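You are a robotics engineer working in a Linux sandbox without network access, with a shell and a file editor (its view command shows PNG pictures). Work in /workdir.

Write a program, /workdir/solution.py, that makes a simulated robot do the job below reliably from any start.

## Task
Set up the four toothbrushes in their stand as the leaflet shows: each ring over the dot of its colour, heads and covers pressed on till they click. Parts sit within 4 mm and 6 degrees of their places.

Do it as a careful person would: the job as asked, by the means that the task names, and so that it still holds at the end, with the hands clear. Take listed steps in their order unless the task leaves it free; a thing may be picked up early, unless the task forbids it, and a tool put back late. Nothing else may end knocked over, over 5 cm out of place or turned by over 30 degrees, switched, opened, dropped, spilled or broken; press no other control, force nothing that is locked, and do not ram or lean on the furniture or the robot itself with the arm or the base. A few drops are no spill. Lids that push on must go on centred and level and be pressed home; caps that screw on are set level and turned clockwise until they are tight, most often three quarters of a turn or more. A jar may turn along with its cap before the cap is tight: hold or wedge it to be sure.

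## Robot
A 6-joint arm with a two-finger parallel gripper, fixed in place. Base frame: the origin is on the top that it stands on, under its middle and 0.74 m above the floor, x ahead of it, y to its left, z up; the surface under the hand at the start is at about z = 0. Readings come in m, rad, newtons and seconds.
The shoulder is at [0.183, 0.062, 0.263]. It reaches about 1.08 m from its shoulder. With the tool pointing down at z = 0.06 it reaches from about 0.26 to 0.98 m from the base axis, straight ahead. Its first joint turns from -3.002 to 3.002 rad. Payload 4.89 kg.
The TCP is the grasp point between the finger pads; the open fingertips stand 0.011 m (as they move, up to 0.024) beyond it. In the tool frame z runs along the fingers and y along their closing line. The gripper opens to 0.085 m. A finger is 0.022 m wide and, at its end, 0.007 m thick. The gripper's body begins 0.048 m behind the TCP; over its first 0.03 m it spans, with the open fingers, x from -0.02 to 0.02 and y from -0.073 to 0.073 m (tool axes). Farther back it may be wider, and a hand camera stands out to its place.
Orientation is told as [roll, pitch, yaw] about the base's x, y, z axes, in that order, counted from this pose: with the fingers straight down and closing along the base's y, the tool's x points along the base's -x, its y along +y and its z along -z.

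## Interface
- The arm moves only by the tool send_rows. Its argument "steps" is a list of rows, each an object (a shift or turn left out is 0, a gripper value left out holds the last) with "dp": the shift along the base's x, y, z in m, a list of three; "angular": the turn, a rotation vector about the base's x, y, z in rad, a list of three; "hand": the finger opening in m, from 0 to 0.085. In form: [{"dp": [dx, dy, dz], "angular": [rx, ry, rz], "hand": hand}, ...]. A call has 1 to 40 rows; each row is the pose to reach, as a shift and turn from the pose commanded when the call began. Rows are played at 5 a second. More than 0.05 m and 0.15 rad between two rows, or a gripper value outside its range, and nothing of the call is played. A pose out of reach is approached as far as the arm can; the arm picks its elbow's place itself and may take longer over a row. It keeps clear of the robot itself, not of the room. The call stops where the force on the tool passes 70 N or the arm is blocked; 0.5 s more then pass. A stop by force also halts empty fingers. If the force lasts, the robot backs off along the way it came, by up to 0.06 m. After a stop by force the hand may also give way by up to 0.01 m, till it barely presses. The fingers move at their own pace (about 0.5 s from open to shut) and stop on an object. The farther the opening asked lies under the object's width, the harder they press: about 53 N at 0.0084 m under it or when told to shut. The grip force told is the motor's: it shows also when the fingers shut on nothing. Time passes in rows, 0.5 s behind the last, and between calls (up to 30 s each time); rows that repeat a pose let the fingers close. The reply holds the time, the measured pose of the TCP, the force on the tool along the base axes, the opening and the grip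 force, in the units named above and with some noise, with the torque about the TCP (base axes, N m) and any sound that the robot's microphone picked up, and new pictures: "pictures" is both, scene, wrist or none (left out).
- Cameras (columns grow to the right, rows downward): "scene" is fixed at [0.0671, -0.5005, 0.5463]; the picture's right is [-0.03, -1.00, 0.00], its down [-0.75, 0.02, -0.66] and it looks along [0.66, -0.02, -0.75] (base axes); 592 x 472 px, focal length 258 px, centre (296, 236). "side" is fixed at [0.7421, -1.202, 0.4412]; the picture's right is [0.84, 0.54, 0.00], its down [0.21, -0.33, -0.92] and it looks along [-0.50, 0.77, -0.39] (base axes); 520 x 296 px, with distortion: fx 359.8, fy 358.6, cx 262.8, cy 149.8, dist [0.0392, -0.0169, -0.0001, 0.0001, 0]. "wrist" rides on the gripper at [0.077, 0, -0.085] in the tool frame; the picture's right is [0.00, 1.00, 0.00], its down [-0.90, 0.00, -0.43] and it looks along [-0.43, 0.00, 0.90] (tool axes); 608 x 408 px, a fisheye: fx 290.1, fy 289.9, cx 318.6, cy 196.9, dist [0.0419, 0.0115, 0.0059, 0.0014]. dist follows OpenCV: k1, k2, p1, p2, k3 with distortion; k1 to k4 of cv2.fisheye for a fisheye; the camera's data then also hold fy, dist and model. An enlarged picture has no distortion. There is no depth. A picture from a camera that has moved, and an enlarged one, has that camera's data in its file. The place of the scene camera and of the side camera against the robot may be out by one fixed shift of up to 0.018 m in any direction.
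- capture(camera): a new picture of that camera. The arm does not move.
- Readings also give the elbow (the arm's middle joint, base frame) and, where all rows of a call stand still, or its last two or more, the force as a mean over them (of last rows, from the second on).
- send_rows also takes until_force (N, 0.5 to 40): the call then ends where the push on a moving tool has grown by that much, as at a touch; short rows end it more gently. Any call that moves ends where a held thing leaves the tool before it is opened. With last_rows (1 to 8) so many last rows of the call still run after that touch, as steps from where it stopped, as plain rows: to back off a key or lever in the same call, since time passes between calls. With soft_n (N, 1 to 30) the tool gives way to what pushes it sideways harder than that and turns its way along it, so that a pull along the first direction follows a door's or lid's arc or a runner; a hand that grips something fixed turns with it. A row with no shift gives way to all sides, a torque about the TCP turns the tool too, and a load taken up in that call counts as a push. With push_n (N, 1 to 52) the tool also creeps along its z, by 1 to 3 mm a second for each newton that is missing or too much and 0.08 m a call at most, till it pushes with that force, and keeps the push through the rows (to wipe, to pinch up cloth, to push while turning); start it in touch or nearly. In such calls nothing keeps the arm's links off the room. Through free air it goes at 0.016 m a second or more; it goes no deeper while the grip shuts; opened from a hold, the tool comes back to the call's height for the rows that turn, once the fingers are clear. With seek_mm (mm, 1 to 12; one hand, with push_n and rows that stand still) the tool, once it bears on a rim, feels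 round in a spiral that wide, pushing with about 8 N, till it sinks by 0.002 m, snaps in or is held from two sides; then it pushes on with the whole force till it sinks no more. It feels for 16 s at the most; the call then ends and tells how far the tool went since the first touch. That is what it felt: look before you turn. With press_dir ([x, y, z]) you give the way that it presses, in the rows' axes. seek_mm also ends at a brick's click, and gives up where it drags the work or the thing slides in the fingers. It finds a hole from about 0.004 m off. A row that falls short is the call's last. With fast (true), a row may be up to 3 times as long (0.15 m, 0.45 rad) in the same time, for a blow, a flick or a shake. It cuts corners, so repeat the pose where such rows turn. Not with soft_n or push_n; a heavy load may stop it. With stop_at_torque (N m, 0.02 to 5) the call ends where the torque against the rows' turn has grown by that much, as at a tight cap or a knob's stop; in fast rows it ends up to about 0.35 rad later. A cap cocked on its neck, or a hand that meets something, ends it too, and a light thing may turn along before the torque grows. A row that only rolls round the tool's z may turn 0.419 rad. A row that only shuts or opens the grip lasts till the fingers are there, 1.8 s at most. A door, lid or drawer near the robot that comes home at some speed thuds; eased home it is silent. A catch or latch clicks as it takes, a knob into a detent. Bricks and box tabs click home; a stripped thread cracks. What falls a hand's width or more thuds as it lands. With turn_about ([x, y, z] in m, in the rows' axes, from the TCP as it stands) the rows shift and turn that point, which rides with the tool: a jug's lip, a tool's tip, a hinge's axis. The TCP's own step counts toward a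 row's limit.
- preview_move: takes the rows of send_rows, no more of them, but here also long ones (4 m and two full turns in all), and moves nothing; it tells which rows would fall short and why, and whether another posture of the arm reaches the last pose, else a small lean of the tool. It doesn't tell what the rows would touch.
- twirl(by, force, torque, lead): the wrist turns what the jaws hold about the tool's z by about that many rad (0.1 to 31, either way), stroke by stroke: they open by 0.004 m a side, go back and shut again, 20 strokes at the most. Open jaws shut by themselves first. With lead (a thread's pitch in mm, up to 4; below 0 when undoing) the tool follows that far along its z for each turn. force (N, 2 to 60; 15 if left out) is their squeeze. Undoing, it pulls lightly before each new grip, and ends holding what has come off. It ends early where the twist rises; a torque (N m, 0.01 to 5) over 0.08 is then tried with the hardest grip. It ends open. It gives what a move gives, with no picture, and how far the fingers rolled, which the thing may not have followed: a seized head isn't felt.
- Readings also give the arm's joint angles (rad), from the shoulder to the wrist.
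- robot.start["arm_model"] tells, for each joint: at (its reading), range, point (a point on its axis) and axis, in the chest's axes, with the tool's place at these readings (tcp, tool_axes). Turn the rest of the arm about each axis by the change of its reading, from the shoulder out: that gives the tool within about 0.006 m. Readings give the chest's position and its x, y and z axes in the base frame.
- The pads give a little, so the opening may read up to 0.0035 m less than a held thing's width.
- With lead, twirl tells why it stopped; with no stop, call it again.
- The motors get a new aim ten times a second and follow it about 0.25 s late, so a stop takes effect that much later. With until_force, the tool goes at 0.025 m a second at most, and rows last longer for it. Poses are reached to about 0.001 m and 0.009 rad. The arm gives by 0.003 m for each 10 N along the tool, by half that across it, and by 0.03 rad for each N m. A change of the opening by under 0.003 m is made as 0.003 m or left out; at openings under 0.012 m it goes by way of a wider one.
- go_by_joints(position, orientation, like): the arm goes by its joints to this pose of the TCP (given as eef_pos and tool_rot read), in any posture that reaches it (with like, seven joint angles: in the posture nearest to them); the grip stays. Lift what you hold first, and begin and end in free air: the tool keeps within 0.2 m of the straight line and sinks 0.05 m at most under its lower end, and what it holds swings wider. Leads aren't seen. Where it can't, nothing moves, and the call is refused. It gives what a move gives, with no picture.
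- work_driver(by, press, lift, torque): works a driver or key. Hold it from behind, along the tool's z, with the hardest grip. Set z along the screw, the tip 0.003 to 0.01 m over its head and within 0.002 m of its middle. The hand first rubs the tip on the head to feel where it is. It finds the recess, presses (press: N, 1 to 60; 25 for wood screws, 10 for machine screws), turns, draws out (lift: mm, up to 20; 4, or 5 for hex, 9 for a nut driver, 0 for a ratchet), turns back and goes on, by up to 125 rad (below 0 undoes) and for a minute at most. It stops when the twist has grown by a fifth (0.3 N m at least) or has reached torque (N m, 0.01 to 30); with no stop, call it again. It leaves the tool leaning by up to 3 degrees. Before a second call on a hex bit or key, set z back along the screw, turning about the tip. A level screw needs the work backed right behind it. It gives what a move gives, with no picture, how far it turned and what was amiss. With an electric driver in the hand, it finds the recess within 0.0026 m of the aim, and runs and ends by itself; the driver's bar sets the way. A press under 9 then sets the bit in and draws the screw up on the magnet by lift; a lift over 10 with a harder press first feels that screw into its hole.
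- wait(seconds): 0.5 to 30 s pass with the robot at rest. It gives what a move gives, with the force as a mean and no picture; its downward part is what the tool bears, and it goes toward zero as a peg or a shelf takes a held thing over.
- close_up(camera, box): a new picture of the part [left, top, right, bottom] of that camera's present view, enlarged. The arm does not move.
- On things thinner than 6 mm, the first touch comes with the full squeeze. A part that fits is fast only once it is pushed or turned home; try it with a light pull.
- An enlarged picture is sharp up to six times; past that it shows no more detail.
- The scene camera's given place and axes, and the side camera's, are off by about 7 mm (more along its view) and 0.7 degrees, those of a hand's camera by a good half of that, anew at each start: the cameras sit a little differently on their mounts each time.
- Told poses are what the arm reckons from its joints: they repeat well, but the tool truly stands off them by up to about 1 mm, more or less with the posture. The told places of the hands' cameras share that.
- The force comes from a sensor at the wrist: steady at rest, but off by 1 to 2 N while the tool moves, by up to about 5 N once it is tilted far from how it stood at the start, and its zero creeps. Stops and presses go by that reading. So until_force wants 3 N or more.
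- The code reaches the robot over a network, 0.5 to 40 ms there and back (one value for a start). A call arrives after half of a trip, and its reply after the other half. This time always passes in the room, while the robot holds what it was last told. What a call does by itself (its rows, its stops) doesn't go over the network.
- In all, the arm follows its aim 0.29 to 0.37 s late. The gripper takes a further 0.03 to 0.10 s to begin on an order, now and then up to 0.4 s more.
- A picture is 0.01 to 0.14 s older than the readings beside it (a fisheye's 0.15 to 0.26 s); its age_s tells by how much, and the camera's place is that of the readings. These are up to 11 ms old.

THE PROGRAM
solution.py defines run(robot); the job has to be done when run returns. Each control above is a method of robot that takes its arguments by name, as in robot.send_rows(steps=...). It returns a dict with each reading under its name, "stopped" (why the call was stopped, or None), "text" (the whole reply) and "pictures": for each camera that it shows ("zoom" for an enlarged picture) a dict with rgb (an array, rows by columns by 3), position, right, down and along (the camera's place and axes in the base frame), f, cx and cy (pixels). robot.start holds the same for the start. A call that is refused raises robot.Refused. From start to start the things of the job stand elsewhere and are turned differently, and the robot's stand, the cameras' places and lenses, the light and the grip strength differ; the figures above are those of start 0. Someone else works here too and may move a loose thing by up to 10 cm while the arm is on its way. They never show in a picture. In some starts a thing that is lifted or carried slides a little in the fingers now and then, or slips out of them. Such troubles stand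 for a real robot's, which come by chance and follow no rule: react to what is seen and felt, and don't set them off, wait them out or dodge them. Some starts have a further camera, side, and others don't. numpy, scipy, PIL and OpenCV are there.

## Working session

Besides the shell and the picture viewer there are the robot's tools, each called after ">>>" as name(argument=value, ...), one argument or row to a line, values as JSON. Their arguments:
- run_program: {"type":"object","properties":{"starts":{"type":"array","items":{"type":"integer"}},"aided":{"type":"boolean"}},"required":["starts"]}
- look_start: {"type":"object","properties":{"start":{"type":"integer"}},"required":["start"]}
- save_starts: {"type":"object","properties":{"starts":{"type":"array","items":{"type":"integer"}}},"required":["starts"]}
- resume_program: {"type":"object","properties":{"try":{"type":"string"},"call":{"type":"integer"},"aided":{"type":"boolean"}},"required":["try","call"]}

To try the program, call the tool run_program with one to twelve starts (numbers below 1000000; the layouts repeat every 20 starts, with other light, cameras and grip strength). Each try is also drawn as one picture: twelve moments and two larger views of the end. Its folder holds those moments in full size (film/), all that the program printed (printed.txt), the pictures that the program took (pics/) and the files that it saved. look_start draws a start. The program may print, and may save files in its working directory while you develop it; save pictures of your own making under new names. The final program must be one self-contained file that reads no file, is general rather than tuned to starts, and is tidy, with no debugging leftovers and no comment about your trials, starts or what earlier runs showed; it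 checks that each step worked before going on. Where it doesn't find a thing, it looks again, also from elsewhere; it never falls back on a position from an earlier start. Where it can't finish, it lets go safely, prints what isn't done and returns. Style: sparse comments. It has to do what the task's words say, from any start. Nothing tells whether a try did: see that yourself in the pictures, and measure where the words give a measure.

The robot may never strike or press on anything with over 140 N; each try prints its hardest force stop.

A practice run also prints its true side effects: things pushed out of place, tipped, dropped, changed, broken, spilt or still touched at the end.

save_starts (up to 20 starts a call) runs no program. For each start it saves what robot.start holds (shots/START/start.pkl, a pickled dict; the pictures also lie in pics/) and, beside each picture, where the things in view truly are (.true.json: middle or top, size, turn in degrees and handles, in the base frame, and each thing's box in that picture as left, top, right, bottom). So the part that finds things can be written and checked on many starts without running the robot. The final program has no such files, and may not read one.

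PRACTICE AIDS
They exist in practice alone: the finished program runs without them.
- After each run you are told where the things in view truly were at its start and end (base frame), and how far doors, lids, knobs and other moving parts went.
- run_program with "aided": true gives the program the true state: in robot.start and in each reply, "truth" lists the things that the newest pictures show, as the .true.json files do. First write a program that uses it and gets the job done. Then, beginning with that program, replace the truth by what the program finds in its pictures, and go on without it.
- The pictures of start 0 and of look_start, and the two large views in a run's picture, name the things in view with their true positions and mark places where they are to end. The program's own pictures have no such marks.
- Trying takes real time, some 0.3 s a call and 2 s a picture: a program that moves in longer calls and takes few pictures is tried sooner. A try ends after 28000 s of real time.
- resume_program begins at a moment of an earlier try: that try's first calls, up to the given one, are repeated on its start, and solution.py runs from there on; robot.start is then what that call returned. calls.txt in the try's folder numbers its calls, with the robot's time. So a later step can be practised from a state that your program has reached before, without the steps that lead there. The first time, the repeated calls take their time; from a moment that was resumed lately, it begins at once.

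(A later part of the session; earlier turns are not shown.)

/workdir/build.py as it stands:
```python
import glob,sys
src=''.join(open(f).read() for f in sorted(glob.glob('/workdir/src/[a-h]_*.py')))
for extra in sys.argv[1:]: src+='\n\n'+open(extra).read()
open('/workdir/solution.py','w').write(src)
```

>>> run_program(
  starts=[52,53,54,55,56,57,58,59,60,122,62,41],
  aided=true,
)

```text
start 52: the program ran to its end; ended at 563 s after 371 calls; force stops 0; side effects: none; picture: runs/042_start52/film.png
truly, at the start (base frame, m): toothbrush stand middle [0.302, -0.565, 0.018], turned 177.0 degrees; toothbrush handle middle [0.247, -0.88, 0.078], turned 90.0 degrees; blue marker ring middle [0.373, -0.705, 0.004], turned 138.0 degrees; toothbrush handle middle [0.247, -0.82, 0.078], turned 90.0 degrees; pink marker ring middle [0.323, -0.88, 0.008], turned 90.0 degrees; toothbrush handle middle [0.247, -0.76, 0.078], turned 90.0 degrees; green marker ring middle [0.323, -0.7, 0.008], turned 90.0 degrees; toothbrush handle middle [0.247, -0.7, 0.078], turned 90.0 degrees; orange marker ring middle [0.407, -0.748, 0.004], turned 169.0 degrees; sonic brush head middle [0.334, -0.308, 0.037], turned 94.0 degrees; travel cover middle [0.257, -0.314, 0.047], turned 94.0 degrees; sonic brush head middle [0.329, -0.248, 0.037], turned 94.0 degrees; travel cover middle [0.253, -0.254, 0.047], turned 94.0 degrees; sonic brush head middle [0.325, -0.188, 0.037], turned 94.0 degrees; travel cover middle [0.249, -0.194, 0.047], turned 94.0 degrees; sonic brush head middle [0.321, -0.129, 0.037], turned 94.0 degrees
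truly, at the end (base frame, m): toothbrush stand middle [0.302, -0.565, 0.018], turned 177.0 degrees; toothbrush handle middle [0.211, -0.561, 0.082], turned 178.0 degrees; blue marker ring middle [0.392, -0.57, 0.13], turned 146.0 degrees; toothbrush handle middle [0.271, -0.565, 0.082], turned 178.0 degrees; pink marker ring middle [0.332, -0.567, 0.13], turned 27.0 degrees; toothbrush handle middle [0.332, -0.567, 0.082], turned 176.0 degrees; green marker ring middle [0.272, -0.565, 0.13], turned 136.0 degrees; toothbrush handle middle [0.392, -0.57, 0.082], turned 178.0 degrees; orange marker ring middle [0.211, -0.561, 0.13], turned -34.0 degrees; sonic brush head middle [0.392, -0.569, 0.168], turned 177.0 degrees; travel cover middle [0.392, -0.57, 0.163], turned 97.0 degrees; sonic brush head middle [0.332, -0.566, 0.168], turned 177.0 degrees; travel cover middle [0.332, -0.567, 0.163], turned 87.0 degrees; sonic brush head middle [0.271, -0.564, 0.168], turned 177.0 degrees; travel cover middle [0.271, -0.565, 0.163], turned 148.0 degrees; sonic brush head middle [0.211, -0.56, 0.168], turned 177.0 degrees
real 718 s, cpu 43 s, pictures 90

start 53: the program ran to its end; ended at 550 s after 358 calls; force stops 0; side effects: none; picture: runs/042_start53/film.png
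truly, at the start (base frame, m): toothbrush stand middle [0.353, -0.544, 0.018], turned 61.0 degrees; toothbrush handle middle [0.247, -0.93, 0.078], turned 90.0 degrees; blue marker ring middle [0.301, -0.837, 0.008], turned 124.0 degrees; toothbrush handle middle [0.247, -0.87, 0.078], turned 90.0 degrees; pink marker ring middle [0.323, -0.93, 0.008], turned 90.0 degrees; toothbrush handle middle [0.247, -0.81, 0.078], turned 90.0 degrees; green marker ring middle [0.323, -0.75, 0.008], turned 90.0 degrees; toothbrush handle middle [0.247, -0.75, 0.078], turned 90.0 degrees; orange marker ring middle [0.404, -0.768, 0.004], turned -126.0 degrees; sonic brush head middle [0.335, -0.355, 0.037], turned 95.0 degrees; travel cover middle [0.259, -0.362, 0.047], turned 95.0 degrees; sonic brush head middle [0.33, -0.295, 0.037], turned 95.0 degrees; travel cover middle [0.253, -0.302, 0.047], turned 95.0 degrees; sonic brush head middle [0.324, -0.235, 0.037], turned 95.0 degrees; travel cover middle [0.248, -0.242, 0.047], turned 95.0 degrees; sonic brush head middle [0.319, -0.176, 0.037], turned 95.0 degrees
truly, at the end (base frame, m): toothbrush stand middle [0.353, -0.544, 0.018], turned 61.0 degrees; toothbrush handle middle [0.396, -0.466, 0.082], turned 61.0 degrees; blue marker ring middle [0.309, -0.622, 0.13], turned 105.0 degrees; toothbrush handle middle [0.367, -0.518, 0.082], turned 61.0 degrees; pink marker ring middle [0.338, -0.571, 0.13], turned 129.0 degrees; toothbrush handle middle [0.338, -0.571, 0.082], turned 61.0 degrees; green marker ring middle [0.367, -0.518, 0.13], turned 0.0 degrees; toothbrush handle middle [0.309, -0.622, 0.082], turned 61.0 degrees; orange marker ring middle [0.396, -0.466, 0.13], turned -104.0 degrees; sonic brush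 head middle [0.31, -0.623, 0.168], turned 61.0 degrees; travel cover middle [0.309, -0.622, 0.163], turned -19.0 degrees; sonic brush head middle [0.339, -0.571, 0.168], turned 60.0 degrees; travel cover middle [0.338, -0.571, 0.163], turned 60.0 degrees; sonic brush head middle [0.368, -0.518, 0.168], turned 60.0 degrees; travel cover middle [0.367, -0.518, 0.163], turned 61.0 degrees; sonic brush head middle [0.397, -0.466, 0.168], turned 61.0 degrees
real 684 s, cpu 31 s, pictures 85

start 54: the program ran to its end; ended at 585 s after 381 calls; force stops 0; side effects: none; picture: runs/042_start54/film.png
truly, at the start (base frame, m): toothbrush stand middle [0.398, -0.538, 0.018], turned 124.0 degrees; toothbrush handle middle [0.297, -0.93, 0.078], turned 90.0 degrees; blue marker ring middle [0.456, -0.835, 0.004], turned -123.0 degrees; toothbrush handle middle [0.297, -0.87, 0.078], turned 90.0 degrees; pink marker ring middle [0.373, -0.93, 0.008], turned 90.0 degrees; toothbrush handle middle [0.297, -0.81, 0.078], turned 90.0 degrees; green marker ring middle [0.373, -0.75, 0.008], turned 90.0 degrees; toothbrush handle middle [0.297, -0.75, 0.078], turned 90.0 degrees; orange marker ring middle [0.389, -0.792, 0.008], turned 148.0 degrees; sonic brush head middle [0.374, -0.35, 0.037], turned 90.0 degrees; travel cover middle [0.297, -0.35, 0.047], turned 90.0 degrees; sonic brush head middle [0.374, -0.29, 0.037], turned 90.0 degrees; travel cover middle [0.297, -0.29, 0.047], turned 90.0 degrees; sonic brush head middle [0.374, -0.23, 0.037], turned 90.0 degrees; travel cover middle [0.297, -0.23, 0.047], turned 90.0 degrees; sonic brush head middle [0.374, -0.17, 0.037], turned 90.0 degrees
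truly, at the end (base frame, m): toothbrush stand middle [0.398, -0.538, 0.018], turned 124.0 degrees; toothbrush handle middle [0.347, -0.464, 0.082], turned 124.0 degrees; blue marker ring middle [0.449, -0.613, 0.13], turned -87.0 degrees; toothbrush handle middle [0.381, -0.513, 0.082], turned 124.0 degrees; pink marker ring middle [0.414, -0.563, 0.13], turned 134.0 degrees; toothbrush handle middle [0.414, -0.563, 0.082], turned 123.0 degrees; green marker ring middle [0.382, -0.514, 0.13], turned 152.0 degrees; toothbrush handle middle [0.449, -0.613, 0.082], turned 123.0 degrees; orange marker ring middle [0.347, -0.464, 0.13], turned -161.0 degrees; sonic brush head middle [0.45, -0.613, 0.168], turned 124.0 degrees; travel cover middle [0.449, -0.613, 0.163], turned 44.0 degrees; sonic brush head middle [0.415, -0.563, 0.168], turned 124.0 degrees; travel cover middle [0.414, -0.563, 0.163], turned 33.0 degrees; sonic brush head middle [0.382, -0.513, 0.168], turned 124.0 degrees; travel cover middle [0.381, -0.513, 0.163], turned 34.0 degrees; sonic brush head middle [0.348, -0.464, 0.168], turned 124.0 degrees
real 722 s, cpu 35 s, pictures 93

start 55: the program ran to its end; ended at 725 s after 437 calls; force stops 0; side effects: none; picture: runs/042_start55/film.png
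truly, at the start (base frame, m): toothbrush stand middle [0.345, -0.506, 0.018], turned -20.0 degrees; toothbrush handle middle [0.228, -0.841, 0.078], turned 77.0 degrees; blue marker ring middle [0.353, -0.743, 0.008], turned 51.0 degrees; toothbrush handle middle [0.241, -0.783, 0.078], turned 77.0 degrees; pink marker ring middle [0.302, -0.858, 0.008], turned 77.0 degrees; toothbrush handle middle [0.254, -0.724, 0.078], turned 77.0 degrees; green marker ring middle [0.342, -0.683, 0.008], turned 77.0 degrees; toothbrush handle middle [0.268, -0.666, 0.078], turned 77.0 degrees; orange marker ring middle [0.359, -0.824, 0.004], turned -17.0 degrees; sonic brush head middle [0.319, -0.305, 0.037], turned 85.0 degrees; travel cover middle [0.242, -0.298, 0.047], turned 85.0 degrees; sonic brush head middle [0.324, -0.245, 0.037], turned 85.0 degrees; travel cover middle [0.248, -0.238, 0.047], turned 85.0 degrees; sonic brush head middle [0.329, -0.185, 0.037], turned 85.0 degrees; travel cover middle [0.253, -0.178, 0.047], turned 85.0 degrees; sonic brush head middle [0.335, -0.125, 0.037], turned 85.0 degrees
truly, at the end (base frame, m): toothbrush stand middle [0.345, -0.506, 0.018], turned -20.0 degrees; toothbrush handle middle [0.43, -0.536, 0.082], turned -20.0 degrees; blue marker ring middle [0.262, -0.475, 0.13], turned -68.0 degrees; toothbrush handle middle [0.374, -0.516, 0.082], turned -20.0 degrees; pink marker ring middle [0.317, -0.495, 0.13], turned -66.0 degrees; toothbrush handle middle [0.317, -0.495, 0.082], turned -21.0 degrees; green marker ring middle [0.373, -0.516, 0.13], turned -17.0 degrees; toothbrush handle middle [0.262, -0.475, 0.082], turned -20.0 degrees; orange marker ring middle [0.43, -0.537, 0.13], turned -87.0 degrees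; sonic brush head middle [0.261, -0.475, 0.168], turned -21.0 degrees; travel cover middle [0.262, -0.475, 0.163], turned -101.0 degrees; sonic brush head middle [0.317, -0.496, 0.168], turned -21.0 degrees; travel cover middle [0.317, -0.495, 0.163], turned -26.0 degrees; sonic brush head middle [0.373, -0.517, 0.168], turned -20.0 degrees; travel cover middle [0.374, -0.516, 0.163], turned -50.0 degrees; sonic brush head middle [0.43, -0.537, 0.168], turned -21.0 degrees
real 882 s, cpu 35 s, pictures 103

start 56: the program ran to its end; ended at 637 s after 385 calls; force stops 0; side effects: none; picture: runs/042_start56/film.png
truly, at the start (base frame, m): toothbrush stand middle [0.335, -0.499, 0.018], turned -58.0 degrees; toothbrush handle middle [0.301, -0.885, 0.078], turned 92.0 degrees; blue marker ring middle [0.425, -0.806, 0.004], turned -82.0 degrees; toothbrush handle middle [0.299, -0.825, 0.078], turned 92.0 degrees; pink marker ring middle [0.377, -0.882, 0.008], turned 92.0 degrees; toothbrush handle middle [0.296, -0.765, 0.078], turned 92.0 degrees; green marker ring middle [0.37, -0.702, 0.008], turned 92.0 degrees; toothbrush handle middle [0.294, -0.705, 0.078], turned 92.0 degrees; orange marker ring middle [0.453, -0.765, 0.004], turned 176.0 degrees; sonic brush head middle [0.374, -0.3, 0.037], turned 90.0 degrees; travel cover middle [0.297, -0.3, 0.047], turned 90.0 degrees; sonic brush head middle [0.374, -0.24, 0.037], turned 90.0 degrees; travel cover middle [0.297, -0.24, 0.047], turned 90.0 degrees; sonic brush head middle [0.374, -0.18, 0.037], turned 90.0 degrees; travel cover middle [0.297, -0.18, 0.047], turned 90.0 degrees; sonic brush head middle [0.374, -0.12, 0.037], turned 90.0 degrees
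truly, at the end (base frame, m): toothbrush stand middle [0.335, -0.499, 0.018], turned -58.0 degrees; toothbrush handle middle [0.383, -0.574, 0.082], turned -58.0 degrees; blue marker ring middle [0.287, -0.424, 0.13], turned 51.0 degrees; toothbrush handle middle [0.352, -0.524, 0.082], turned -58.0 degrees; pink marker ring middle [0.319, -0.474, 0.13], turned -23.0 degrees; toothbrush handle middle [0.319, -0.474, 0.082], turned -58.0 degrees; green marker ring middle [0.352, -0.523, 0.13], turned -110.0 degrees; toothbrush handle middle [0.288, -0.423, 0.082], turned -59.0 degrees; orange marker ring middle [0.383, -0.575, 0.13], turned -30.0 degrees; sonic brush head middle [0.287, -0.424, 0.168], turned -57.0 degrees; travel cover middle [0.288, -0.423, 0.163], turned -139.0 degrees; sonic brush head middle [0.319, -0.474, 0.168], turned -59.0 degrees; travel cover middle [0.319, -0.474, 0.163], turned -59.0 degrees; sonic brush head middle [0.351, -0.524, 0.168], turned -58.0 degrees; travel cover middle [0.352, -0.524, 0.163], turned 62.0 degrees; sonic brush head middle [0.383, -0.575, 0.168], turned -58.0 degrees
real 792 s, cpu 30 s, pictures 87

start 57: the program ran to its end; ended at 513 s after 348 calls; force stops 0; side effects: none; picture: runs/042_start57/film.png
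truly, at the start (base frame, m): toothbrush stand middle [0.342, -0.512, 0.018], turned 144.0 degrees; toothbrush handle middle [0.295, -0.864, 0.078], turned 89.0 degrees; blue marker ring middle [0.439, -0.827, 0.004], turned 9.0 degrees; toothbrush handle middle [0.296, -0.804, 0.078], turned 89.0 degrees; pink marker ring middle [0.371, -0.865, 0.008], turned 89.0 degrees; toothbrush handle middle [0.297, -0.744, 0.078], turned 89.0 degrees; green marker ring middle [0.374, -0.685, 0.008], turned 89.0 degrees; toothbrush handle middle [0.298, -0.684, 0.078], turned 89.0 degrees; orange marker ring middle [0.392, -0.811, 0.008], turned -70.0 degrees; sonic brush head middle [0.374, -0.3, 0.037], turned 90.0 degrees; travel cover middle [0.297, -0.3, 0.047], turned 90.0 degrees; sonic brush head middle [0.374, -0.24, 0.037], turned 90.0 degrees; travel cover middle [0.297, -0.24, 0.047], turned 90.0 degrees; sonic brush head middle [0.374, -0.18, 0.037], turned 90.0 degrees; travel cover middle [0.297, -0.18, 0.047], turned 90.0 degrees; sonic brush head middle [0.374, -0.12, 0.037], turned 90.0 degrees
truly, at the end (base frame, m): toothbrush stand middle [0.342, -0.512, 0.018], turned 144.0 degrees; toothbrush handle middle [0.269, -0.459, 0.082], turned 143.0 degrees; blue marker ring middle [0.413, -0.565, 0.13], turned 1.0 degrees; toothbrush handle middle [0.317, -0.493, 0.082], turned 144.0 degrees; pink marker ring middle [0.366, -0.53, 0.13], turned 154.0 degrees; toothbrush handle middle [0.366, -0.53, 0.082], turned 142.0 degrees; green marker ring middle [0.317, -0.493, 0.13], turned 151.0 degrees; toothbrush handle middle [0.414, -0.565, 0.082], turned 145.0 degrees; orange marker ring middle [0.269, -0.458, 0.13], turned -6.0 degrees; sonic brush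 head middle [0.414, -0.565, 0.168], turned 144.0 degrees; travel cover middle [0.414, -0.565, 0.163], turned 133.0 degrees; sonic brush head middle [0.367, -0.529, 0.168], turned 143.0 degrees; travel cover middle [0.366, -0.53, 0.163], turned 143.0 degrees; sonic brush head middle [0.317, -0.493, 0.168], turned 143.0 degrees; travel cover middle [0.317, -0.493, 0.163], turned 53.0 degrees; sonic brush head middle [0.269, -0.458, 0.168], turned 144.0 degrees
real 648 s, cpu 29 s, pictures 85

start 58: the program ran to its end; ended at 665 s after 423 calls; force stops 0; side effects: none; picture: runs/042_start58/film.png
truly, at the start (base frame, m): toothbrush stand middle [0.335, -0.543, 0.018], turned 9.0 degrees; toothbrush handle middle [0.297, -0.83, 0.078], turned 90.0 degrees; blue marker ring middle [0.357, -0.684, 0.008], turned -16.0 degrees; toothbrush handle middle [0.297, -0.77, 0.078], turned 90.0 degrees; pink marker ring middle [0.373, -0.83, 0.008], turned 90.0 degrees; toothbrush handle middle [0.297, -0.71, 0.078], turned 90.0 degrees; green marker ring middle [0.373, -0.65, 0.008], turned 90.0 degrees; toothbrush handle middle [0.297, -0.65, 0.078], turned 90.0 degrees; orange marker ring middle [0.465, -0.726, 0.004], turned 68.0 degrees; sonic brush head middle [0.374, -0.25, 0.037], turned 90.0 degrees; travel cover middle [0.297, -0.25, 0.047], turned 90.0 degrees; sonic brush head middle [0.374, -0.19, 0.037], turned 90.0 degrees; travel cover middle [0.297, -0.19, 0.047], turned 90.0 degrees; sonic brush head middle [0.374, -0.13, 0.037], turned 90.0 degrees; travel cover middle [0.297, -0.13, 0.047], turned 90.0 degrees; sonic brush head middle [0.374, -0.07, 0.037], turned 90.0 degrees
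truly, at the end (base frame, m): toothbrush stand middle [0.335, -0.543, 0.018], turned 9.0 degrees; toothbrush handle middle [0.424, -0.529, 0.082], turned 7.0 degrees; blue marker ring middle [0.247, -0.557, 0.13], turned -117.0 degrees; toothbrush handle middle [0.365, -0.538, 0.082], turned 9.0 degrees; pink marker ring middle [0.307, -0.547, 0.13], turned -12.0 degrees; toothbrush handle middle [0.306, -0.548, 0.082], turned 10.0 degrees; green marker ring middle [0.364, -0.538, 0.13], turned 78.0 degrees; toothbrush handle middle [0.247, -0.556, 0.082], turned 8.0 degrees; orange marker ring middle [0.424, -0.53, 0.13], turned -63.0 degrees; sonic brush head middle [0.247, -0.557, 0.168], turned 9.0 degrees; travel cover middle [0.247, -0.556, 0.163], turned -72.0 degrees; sonic brush head middle [0.306, -0.548, 0.168], turned 8.0 degrees; travel cover middle [0.306, -0.548, 0.163], turned 39.0 degrees; sonic brush head middle [0.365, -0.539, 0.168], turned 9.0 degrees; travel cover middle [0.365, -0.538, 0.163], turned -90.0 degrees; sonic brush head middle [0.424, -0.53, 0.168], turned 9.0 degrees
real 808 s, cpu 31 s, pictures 94

start 59: the program ran to its end; ended at 583 s after 364 calls; force stops 0; side effects: none; picture: runs/042_start59/film.png
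truly, at the start (base frame, m): toothbrush stand middle [0.402, -0.5, 0.018], turned -177.0 degrees; toothbrush handle middle [0.297, -0.88, 0.078], turned 90.0 degrees; blue marker ring middle [0.339, -0.831, 0.008], turned 64.0 degrees; toothbrush handle middle [0.297, -0.82, 0.078], turned 90.0 degrees; pink marker ring middle [0.373, -0.88, 0.008], turned 90.0 degrees; toothbrush handle middle [0.297, -0.76, 0.078], turned 90.0 degrees; green marker ring middle [0.373, -0.7, 0.008], turned 90.0 degrees; toothbrush handle middle [0.297, -0.7, 0.078], turned 90.0 degrees; orange marker ring middle [0.336, -0.708, 0.008], turned -124.0 degrees; sonic brush head middle [0.369, -0.302, 0.037], turned 85.0 degrees; travel cover middle [0.293, -0.294, 0.047], turned 85.0 degrees; sonic brush head middle [0.375, -0.242, 0.037], turned 85.0 degrees; travel cover middle [0.299, -0.235, 0.047], turned 85.0 degrees; sonic brush head middle [0.381, -0.182, 0.037], turned 85.0 degrees; travel cover middle [0.305, -0.175, 0.047], turned 85.0 degrees; sonic brush head middle [0.387, -0.123, 0.037], turned 85.0 degrees
truly, at the end (base frame, m): toothbrush stand middle [0.402, -0.5, 0.018], turned -177.0 degrees; toothbrush handle middle [0.313, -0.506, 0.082], turned -176.0 degrees; blue marker ring middle [0.493, -0.495, 0.13], turned -154.0 degrees; toothbrush handle middle [0.373, -0.501, 0.082], turned -178.0 degrees; pink marker ring middle [0.432, -0.498, 0.13], turned -77.0 degrees; toothbrush handle middle [0.433, -0.498, 0.082], turned -177.0 degrees; green marker ring middle [0.373, -0.501, 0.13], turned -177.0 degrees; toothbrush handle middle [0.493, -0.495, 0.082], turned -177.0 degrees; orange marker ring middle [0.313, -0.506, 0.13], turned -31.0 degrees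; sonic brush head middle [0.492, -0.494, 0.168], turned -177.0 degrees; travel cover middle [0.493, -0.495, 0.163], turned 103.0 degrees; sonic brush head middle [0.433, -0.498, 0.168], turned -177.0 degrees; travel cover middle [0.433, -0.498, 0.163], turned -177.0 degrees; sonic brush head middle [0.372, -0.5, 0.168], turned -177.0 degrees; travel cover middle [0.373, -0.501, 0.163], turned -177.0 degrees; sonic brush head middle [0.313, -0.505, 0.168], turned -177.0 degrees
real 713 s, cpu 30 s, pictures 89

start 60: the program ran to its end; ended at 581 s after 367 calls; force stops 0; side effects: none; picture: runs/042_start60/film.png
truly, at the start (base frame, m): toothbrush stand middle [0.351, -0.481, 0.018], turned -157.0 degrees; toothbrush handle middle [0.247, -0.88, 0.078], turned 90.0 degrees; blue marker ring middle [0.409, -0.815, 0.004], turned 111.0 degrees; toothbrush handle middle [0.247, -0.82, 0.078], turned 90.0 degrees; pink marker ring middle [0.323, -0.88, 0.008], turned 90.0 degrees; toothbrush handle middle [0.247, -0.76, 0.078], turned 90.0 degrees; green marker ring middle [0.323, -0.7, 0.008], turned 90.0 degrees; toothbrush handle middle [0.247, -0.7, 0.078], turned 90.0 degrees; orange marker ring middle [0.348, -0.815, 0.008], turned -17.0 degrees; sonic brush head middle [0.324, -0.3, 0.037], turned 90.0 degrees; travel cover middle [0.247, -0.3, 0.047], turned 90.0 degrees; sonic brush head middle [0.324, -0.24, 0.037], turned 90.0 degrees; travel cover middle [0.247, -0.24, 0.047], turned 90.0 degrees; sonic brush head middle [0.324, -0.18, 0.037], turned 90.0 degrees; travel cover middle [0.247, -0.18, 0.047], turned 90.0 degrees; sonic brush head middle [0.324, -0.12, 0.037], turned 90.0 degrees
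truly, at the end (base frame, m): toothbrush stand middle [0.351, -0.481, 0.018], turned -157.0 degrees; toothbrush handle middle [0.269, -0.515, 0.082], turned -158.0 degrees; blue marker ring middle [0.435, -0.447, 0.13], turned -177.0 degrees; toothbrush handle middle [0.323, -0.493, 0.082], turned -158.0 degrees; pink marker ring middle [0.378, -0.469, 0.13], turned 162.0 degrees; toothbrush handle middle [0.378, -0.47, 0.082], turned -158.0 degrees; green marker ring middle [0.322, -0.492, 0.13], turned -99.0 degrees; toothbrush handle middle [0.435, -0.447, 0.082], turned -157.0 degrees; orange marker ring middle [0.269, -0.515, 0.13], turned 38.0 degrees; sonic brush head middle [0.435, -0.446, 0.168], turned -158.0 degrees; travel cover middle [0.435, -0.447, 0.163], turned -168.0 degrees; sonic brush head middle [0.378, -0.469, 0.168], turned -157.0 degrees; travel cover middle [0.378, -0.47, 0.163], turned 112.0 degrees; sonic brush head middle [0.323, -0.492, 0.168], turned -158.0 degrees; travel cover middle [0.323, -0.493, 0.163], turned -97.0 degrees; sonic brush head middle [0.268, -0.514, 0.168], turned -157.0 degrees
real 722 s, cpu 29 s, pictures 86

start 122: the program ran to its end; ended at 630 s after 372 calls; force stops 0; side effects: none; picture: runs/042_start122/film.png
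truly, at the start (base frame, m): toothbrush stand middle [0.328, -0.578, 0.018], turned -4.0 degrees; toothbrush handle middle [0.297, -0.88, 0.078], turned 90.0 degrees; blue marker ring middle [0.393, -0.742, 0.008], turned 119.0 degrees; toothbrush handle middle [0.297, -0.82, 0.078], turned 90.0 degrees; pink marker ring middle [0.373, -0.88, 0.008], turned 90.0 degrees; toothbrush handle middle [0.297, -0.76, 0.078], turned 90.0 degrees; green marker ring middle [0.373, -0.7, 0.008], turned 90.0 degrees; toothbrush handle middle [0.297, -0.7, 0.078], turned 90.0 degrees; orange marker ring middle [0.373, -0.82, 0.008], turned 90.0 degrees; sonic brush head middle [0.374, -0.3, 0.037], turned 90.0 degrees; travel cover middle [0.297, -0.3, 0.047], turned 90.0 degrees; sonic brush head middle [0.374, -0.24, 0.037], turned 90.0 degrees; travel cover middle [0.297, -0.24, 0.047], turned 90.0 degrees; sonic brush head middle [0.374, -0.18, 0.037], turned 90.0 degrees; travel cover middle [0.297, -0.18, 0.047], turned 90.0 degrees; sonic brush head middle [0.374, -0.12, 0.037], turned 90.0 degrees
truly, at the end (base frame, m): toothbrush stand middle [0.328, -0.578, 0.018], turned -4.0 degrees; toothbrush handle middle [0.418, -0.585, 0.082], turned -4.0 degrees; blue marker ring middle [0.239, -0.572, 0.13], turned -16.0 degrees; toothbrush handle middle [0.359, -0.579, 0.082], turned -4.0 degrees; pink marker ring middle [0.297, -0.575, 0.13], turned -22.0 degrees; toothbrush handle middle [0.297, -0.576, 0.082], turned -4.0 degrees; green marker ring middle [0.359, -0.58, 0.13], turned -74.0 degrees; toothbrush handle middle [0.239, -0.571, 0.082], turned -4.0 degrees; orange marker ring middle [0.419, -0.585, 0.13], turned 36.0 degrees; sonic brush head middle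 [0.239, -0.572, 0.168], turned -4.0 degrees; travel cover middle [0.239, -0.571, 0.163], turned -85.0 degrees; sonic brush head middle [0.297, -0.576, 0.168], turned -4.0 degrees; travel cover middle [0.297, -0.576, 0.163], turned -94.0 degrees; sonic brush head middle [0.359, -0.58, 0.168], turned -4.0 degrees; travel cover middle [0.359, -0.579, 0.163], turned -5.0 degrees; sonic brush head middle [0.418, -0.585, 0.168], turned -4.0 degrees
real 763 s, cpu 29 s, pictures 86

start 62: the program ran to its end; ended at 637 s after 375 calls; force stops 0; side effects: none; picture: runs/042_start62/film.png
truly, at the start (base frame, m): toothbrush stand middle [0.328, -0.578, 0.018], turned -4.0 degrees; toothbrush handle middle [0.297, -0.88, 0.078], turned 90.0 degrees; blue marker ring middle [0.393, -0.742, 0.008], turned 119.0 degrees; toothbrush handle middle [0.297, -0.82, 0.078], turned 90.0 degrees; pink marker ring middle [0.373, -0.88, 0.008], turned 90.0 degrees; toothbrush handle middle [0.297, -0.76, 0.078], turned 90.0 degrees; green marker ring middle [0.373, -0.7, 0.008], turned 90.0 degrees; toothbrush handle middle [0.297, -0.7, 0.078], turned 90.0 degrees; orange marker ring middle [0.373, -0.82, 0.008], turned 90.0 degrees; sonic brush head middle [0.374, -0.3, 0.037], turned 90.0 degrees; travel cover middle [0.297, -0.3, 0.047], turned 90.0 degrees; sonic brush head middle [0.374, -0.24, 0.037], turned 90.0 degrees; travel cover middle [0.297, -0.24, 0.047], turned 90.0 degrees; sonic brush head middle [0.374, -0.18, 0.037], turned 90.0 degrees; travel cover middle [0.297, -0.18, 0.047], turned 90.0 degrees; sonic brush head middle [0.374, -0.12, 0.037], turned 90.0 degrees
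truly, at the end (base frame, m): toothbrush stand middle [0.328, -0.578, 0.018], turned -4.0 degrees; toothbrush handle middle [0.418, -0.585, 0.082], turned -6.0 degrees; blue marker ring middle [0.239, -0.572, 0.13], turned -6.0 degrees; toothbrush handle middle [0.358, -0.58, 0.082], turned -4.0 degrees; pink marker ring middle [0.297, -0.576, 0.13], turned -15.0 degrees; toothbrush handle middle [0.297, -0.576, 0.082], turned -4.0 degrees; green marker ring middle [0.358, -0.58, 0.13], turned 6.0 degrees; toothbrush handle middle [0.239, -0.572, 0.082], turned -4.0 degrees; orange marker ring middle [0.419, -0.585, 0.13], turned 38.0 degrees; sonic brush head middle [0.239, -0.572, 0.168], turned -3.0 degrees; travel cover middle [0.239, -0.572, 0.163], turned -14.0 degrees; sonic brush head middle [0.297, -0.577, 0.168], turned -4.0 degrees; travel cover middle [0.297, -0.576, 0.163], turned -94.0 degrees; sonic brush head middle [0.358, -0.58, 0.168], turned -4.0 degrees; travel cover middle [0.358, -0.58, 0.163], turned -4.0 degrees; sonic brush head middle [0.418, -0.585, 0.168], turned -5.0 degrees
real 775 s, cpu 31 s, pictures 85

start 41: the program ran to its end; ended at 552 s after 361 calls; force stops 0; side effects: none; picture: runs/042_start41/film.png
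truly, at the start (base frame, m): toothbrush stand middle [0.238, -0.542, 0.018], turned 73.0 degrees; toothbrush handle middle [0.197, -0.93, 0.078], turned 90.0 degrees; blue marker ring middle [0.243, -0.785, 0.008], turned -2.0 degrees; toothbrush handle middle [0.197, -0.87, 0.078], turned 90.0 degrees; pink marker ring middle [0.273, -0.93, 0.008], turned 90.0 degrees; toothbrush handle middle [0.197, -0.81, 0.078], turned 90.0 degrees; green marker ring middle [0.273, -0.75, 0.008], turned 90.0 degrees; toothbrush handle middle [0.197, -0.75, 0.078], turned 90.0 degrees; orange marker ring middle [0.339, -0.781, 0.004], turned -108.0 degrees; sonic brush head middle [0.268, -0.352, 0.037], turned 84.0 degrees; travel cover middle [0.191, -0.343, 0.047], turned 84.0 degrees; sonic brush head middle [0.274, -0.292, 0.037], turned 84.0 degrees; travel cover middle [0.198, -0.284, 0.047], turned 84.0 degrees; sonic brush head middle [0.281, -0.232, 0.037], turned 84.0 degrees; travel cover middle [0.204, -0.224, 0.047], turned 84.0 degrees; sonic brush head middle [0.287, -0.173, 0.037], turned 84.0 degrees
truly, at the end (base frame, m): toothbrush stand middle [0.238, -0.542, 0.018], turned 73.0 degrees; toothbrush handle middle [0.265, -0.455, 0.082], turned 71.0 degrees; blue marker ring middle [0.21, -0.627, 0.13], turned -19.0 degrees; toothbrush handle middle [0.246, -0.514, 0.082], turned 71.0 degrees; pink marker ring middle [0.229, -0.571, 0.13], turned 152.0 degrees; toothbrush handle middle [0.228, -0.571, 0.082], turned 72.0 degrees; green marker ring middle [0.246, -0.514, 0.13], turned 122.0 degrees; toothbrush handle middle [0.21, -0.628, 0.082], turned 72.0 degrees; orange marker ring middle [0.265, -0.455, 0.13], turned -175.0 degrees; sonic brush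 head middle [0.211, -0.628, 0.168], turned 72.0 degrees; travel cover middle [0.21, -0.628, 0.163], turned 62.0 degrees; sonic brush head middle [0.229, -0.571, 0.168], turned 72.0 degrees; travel cover middle [0.228, -0.571, 0.163], turned 73.0 degrees; sonic brush head middle [0.247, -0.514, 0.168], turned 72.0 degrees; travel cover middle [0.246, -0.514, 0.163], turned 43.0 degrees; sonic brush head middle [0.266, -0.455, 0.168], turned 73.0 degrees
real 702 s, cpu 29 s, pictures 86
```

```bash
cd /workdir && python3 build.py; python3 summ.py 042 | cut -c1-130 | grep -v '^$'
```

```text
== 042_start41
68 [handle 2] slid 0.0031
== 042_start52
== 042_start53
== 042_start54
129 [greenring 2] Trouble('it is not where it was')
   greenring 2: fit_on×2 review×1
== 042_start55
71 [handle 2] slid 0.0076
102 [handle 3] Dropped('it slipped out of the fingers')
254 [head 1] slid 0.0036
283 [head 2] slid 0.0040
   handle 2: fit_on×2 twist×4
   handle 3: fit_on×2 review×1 search_for×1
== 042_start56
231 [head 2] slid 0.0036
== 042_start57
== 042_start58
   handle 2: fit_on×2
   cover 1: fit_on×3 twist×2
== 042_start59
   handle 2: fit_on×2
== 042_start60
== 042_start62
== 042_start122
```

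```bash
cd /workdir && f(){ awk -v k="$2" '/> install/ {on=index($0,k)>0} on' runs/042_start$1/trace.txt | grep "button\|fit_on\|> twist\|> face\|> release\|> press\|fit cover\|fit head\|snap" | sed -e 's/  */ /g' | cut -c1-120; }; echo 58 h2; f 58 "install handle 2"; echo 59; f 59 "install handle 2"; echo 58 c1; f 58 "install cover 1"; grep -h "mount" runs/042_start5[89]/trace.txt | sed -n '5p;10p'
```

```text
58 h2
 59 > fit_on handle 2
 62 button -1.0 err -1.0
 69 button -81.4 err -1.4
 74 > face handle
 75 button -81.4 err -1.4
 75 > release
 78 button -80.6 err -0.6
212 > fit_on handle 2
214 button -80.5 err -0.5
217 > face handle
218 button -79.9 err 0.1
218 > twist -0.0261
219 > release
222 button -81.7 err 0.3
59
 57 > fit_on handle 2
 59 button -0.1 err -0.1
 65 button 94.2 err 1.2
 70 > face handle
 71 button 92.8 err 0.8
 71 > release
 74 button 91.0 err -1.0
203 > fit_on handle 2
205 button 91.1 err -0.9
208 > face handle
209 button 92.7 err 0.7
209 > release
212 button 91.8 err -0.2
58 c1
296 > fit_on cover 1
305 fit cover [ 298.1 -190.8 4.4] yaw -0.1 tilt 0.1 share 0.69 | err [ 1.1 -0.9 0.4] yaw -0.1 (tilt 0)
311 fit cover [ 305.7 -548.6 228. ] yaw -51.4 tilt 0.2 share 0.53 | err [ 0.5 -0.6 -0. ] yaw -0.4 (tilt 0)
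311 fit head [ 306.4 -548.9 134.3] yaw -82.1 tilt 0.0 share 0.67 | err [ 0.4 0.1 -1. ] yaw -0.1 (tilt 0)
316 > press cover
321 . 2 rows [ 304.9 -550.1 196. ] F [-0.6 1.5 25.1] w 25.9 snap 
322 > release
325 button -80.1 err -0.1
326 fit cover [ 305.8 -549.2 120. ] yaw -51.4 tilt 0.1 share 0.65 | err [-0.3 -0.2 -0. ] yaw -0.4 (tilt 0)
395 > fit_on cover 1
398 fit cover [ 306.5 -548.9 120.1] yaw -51.4 tilt 0.0 share 0.63 | err [0.5 0.1 0.1] yaw -0.4 (tilt 0)
401 > twist 0.0669
402 > release
405 button -76.0 err 0.0
406 fit cover [ 306.9 -548.5 120.3] yaw -47.5 tilt 0.0 share 0.61 | err [ 0.9 -0.5 0.3] yaw -0.5 (tilt 0)
406 > fit_on cover 1
408 fit cover [ 306.7 -548.6 120.4] yaw -47.5 tilt 0.0 share 0.63 | err [ 0.7 -0.5 0.4] yaw -0.5 (tilt 0)
411 > twist -0.0760
412 > release
415 button -80.6 err -0.6
416 fit cover [ 306.9 -548. 120. ] yaw -51.9 tilt 0.0 share 0.62 | err [ 0.9 0. -0. ] yaw -0.9 (tilt 0)
419 button -83.5 err -2.5
 12     mount [ 0.2 -0.2  0.1] [4.4 0.5 3.2] [ 335.3 -543.8   -0.7] yaw -81.4 tilt 0.0
 12     mount [0.4 0.1 0.5] [-3.  -2.8  8.8] [ 402.1 -500.5   -0.7] yaw 93.3 tilt 0.0
```

```bash
cd /workdir && cat > be.py <<'EOF'
import re,glob,sys,numpy as np
rows=[]
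for d in sorted(sum((glob.glob('/workdir/runs/%s_start*'%r) for r in sys.argv[1:]),[])):
    stack={}; pic=None; cur=''
    for l in open(d+'/trace.txt'):
        body=l[4:]; depth=len(body)-len(body.lstrip()); t=body.strip()
        if t.startswith('> '):
            stack={k:v for k,v in stack.items() if k<depth}; stack[depth]=t.split()[1]+('*' if t.split()[1]=='check_handle' and len(t.split())>3 else '')
        if t.startswith('picture'): pic=int(t.split()[1])
        m=re.match(r'button (\S+) err (\S+)',t)
        if m:
            ctx=[v for k,v in sorted(stack.items()) if k<depth]
            key=next((c for c in ('check_handle*','check_handle','face','carry','pick') if c in ctx),'after')
            rows.append((key,float(m[2]),d.split('/')[-1],pic))
for key in sorted({r[0] for r in rows}):
    e=np.array([r[1] for r in rows if r[0]==key]); print(key,len(e),'mean %.2f rms %.2f max %.1f'%(e.mean(),np.sqrt((e**2).mean()),np.abs(e).max()))
print([r for r in rows if abs(r[1])>2.4])
EOF
python3 be.py 030 034 042
```

```text
after 120 mean -0.11 rms 0.55 max 1.4
carry 123 mean 0.33 rms 0.83 max 2.0
check_handle 350 mean -0.06 rms 0.60 max 4.7
check_handle* 117 mean -0.02 rms 0.83 max 4.1
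face 121 mean 0.18 rms 0.87 max 2.0
pick 123 mean -0.21 rms 0.66 max 1.7
[('check_handle*', 3.3, '030_start38', 80), ('check_handle*', 3.0, '034_start51', 81), ('check_handle', 4.7, '042_start58', 38), ('check_handle*', -4.1, '042_start58', 84), ('check_handle*', -2.5, '042_start58', 91)]
```

```bash
cd /workdir && python3 build.py && wc solution.py && ls
```

```text
 1885 11041 92722 solution.py
aided.py
base.py
be.py
bt.py
bt2.py
bt3.py
bt4.py
bt5.py
build.py
cal.py
ct.py
ct2.py
dbg.py
dev.py
dims.py
dt.py
dt2.py
dt3.py
e1.py
e2.py
e3.py
e4.py
ed.py
ev.sh
geo.py
go.sh
gs.py
held.py
lt.py
lt2.py
mont.py
pics
plan.py
prof.py
rt.py
runs
sh.py
shots
sl.py
solution.py
sp.py
src
src_v1
src_v2
src_v3
src_v4
start0
summ.py
t1.py
t10.py
t11.py
t12.py
t2.py
t3.py
t4.py
t5.py
t6.py
t7.py
t8.py
t9.py
tab.py
tl.py
tr.sh
trace.txt
tv.py
unused.py
v
vis.py
x1.py
x2.py
x_cfg.py
x_drop.py
x_hand.py
x_survey.py
```

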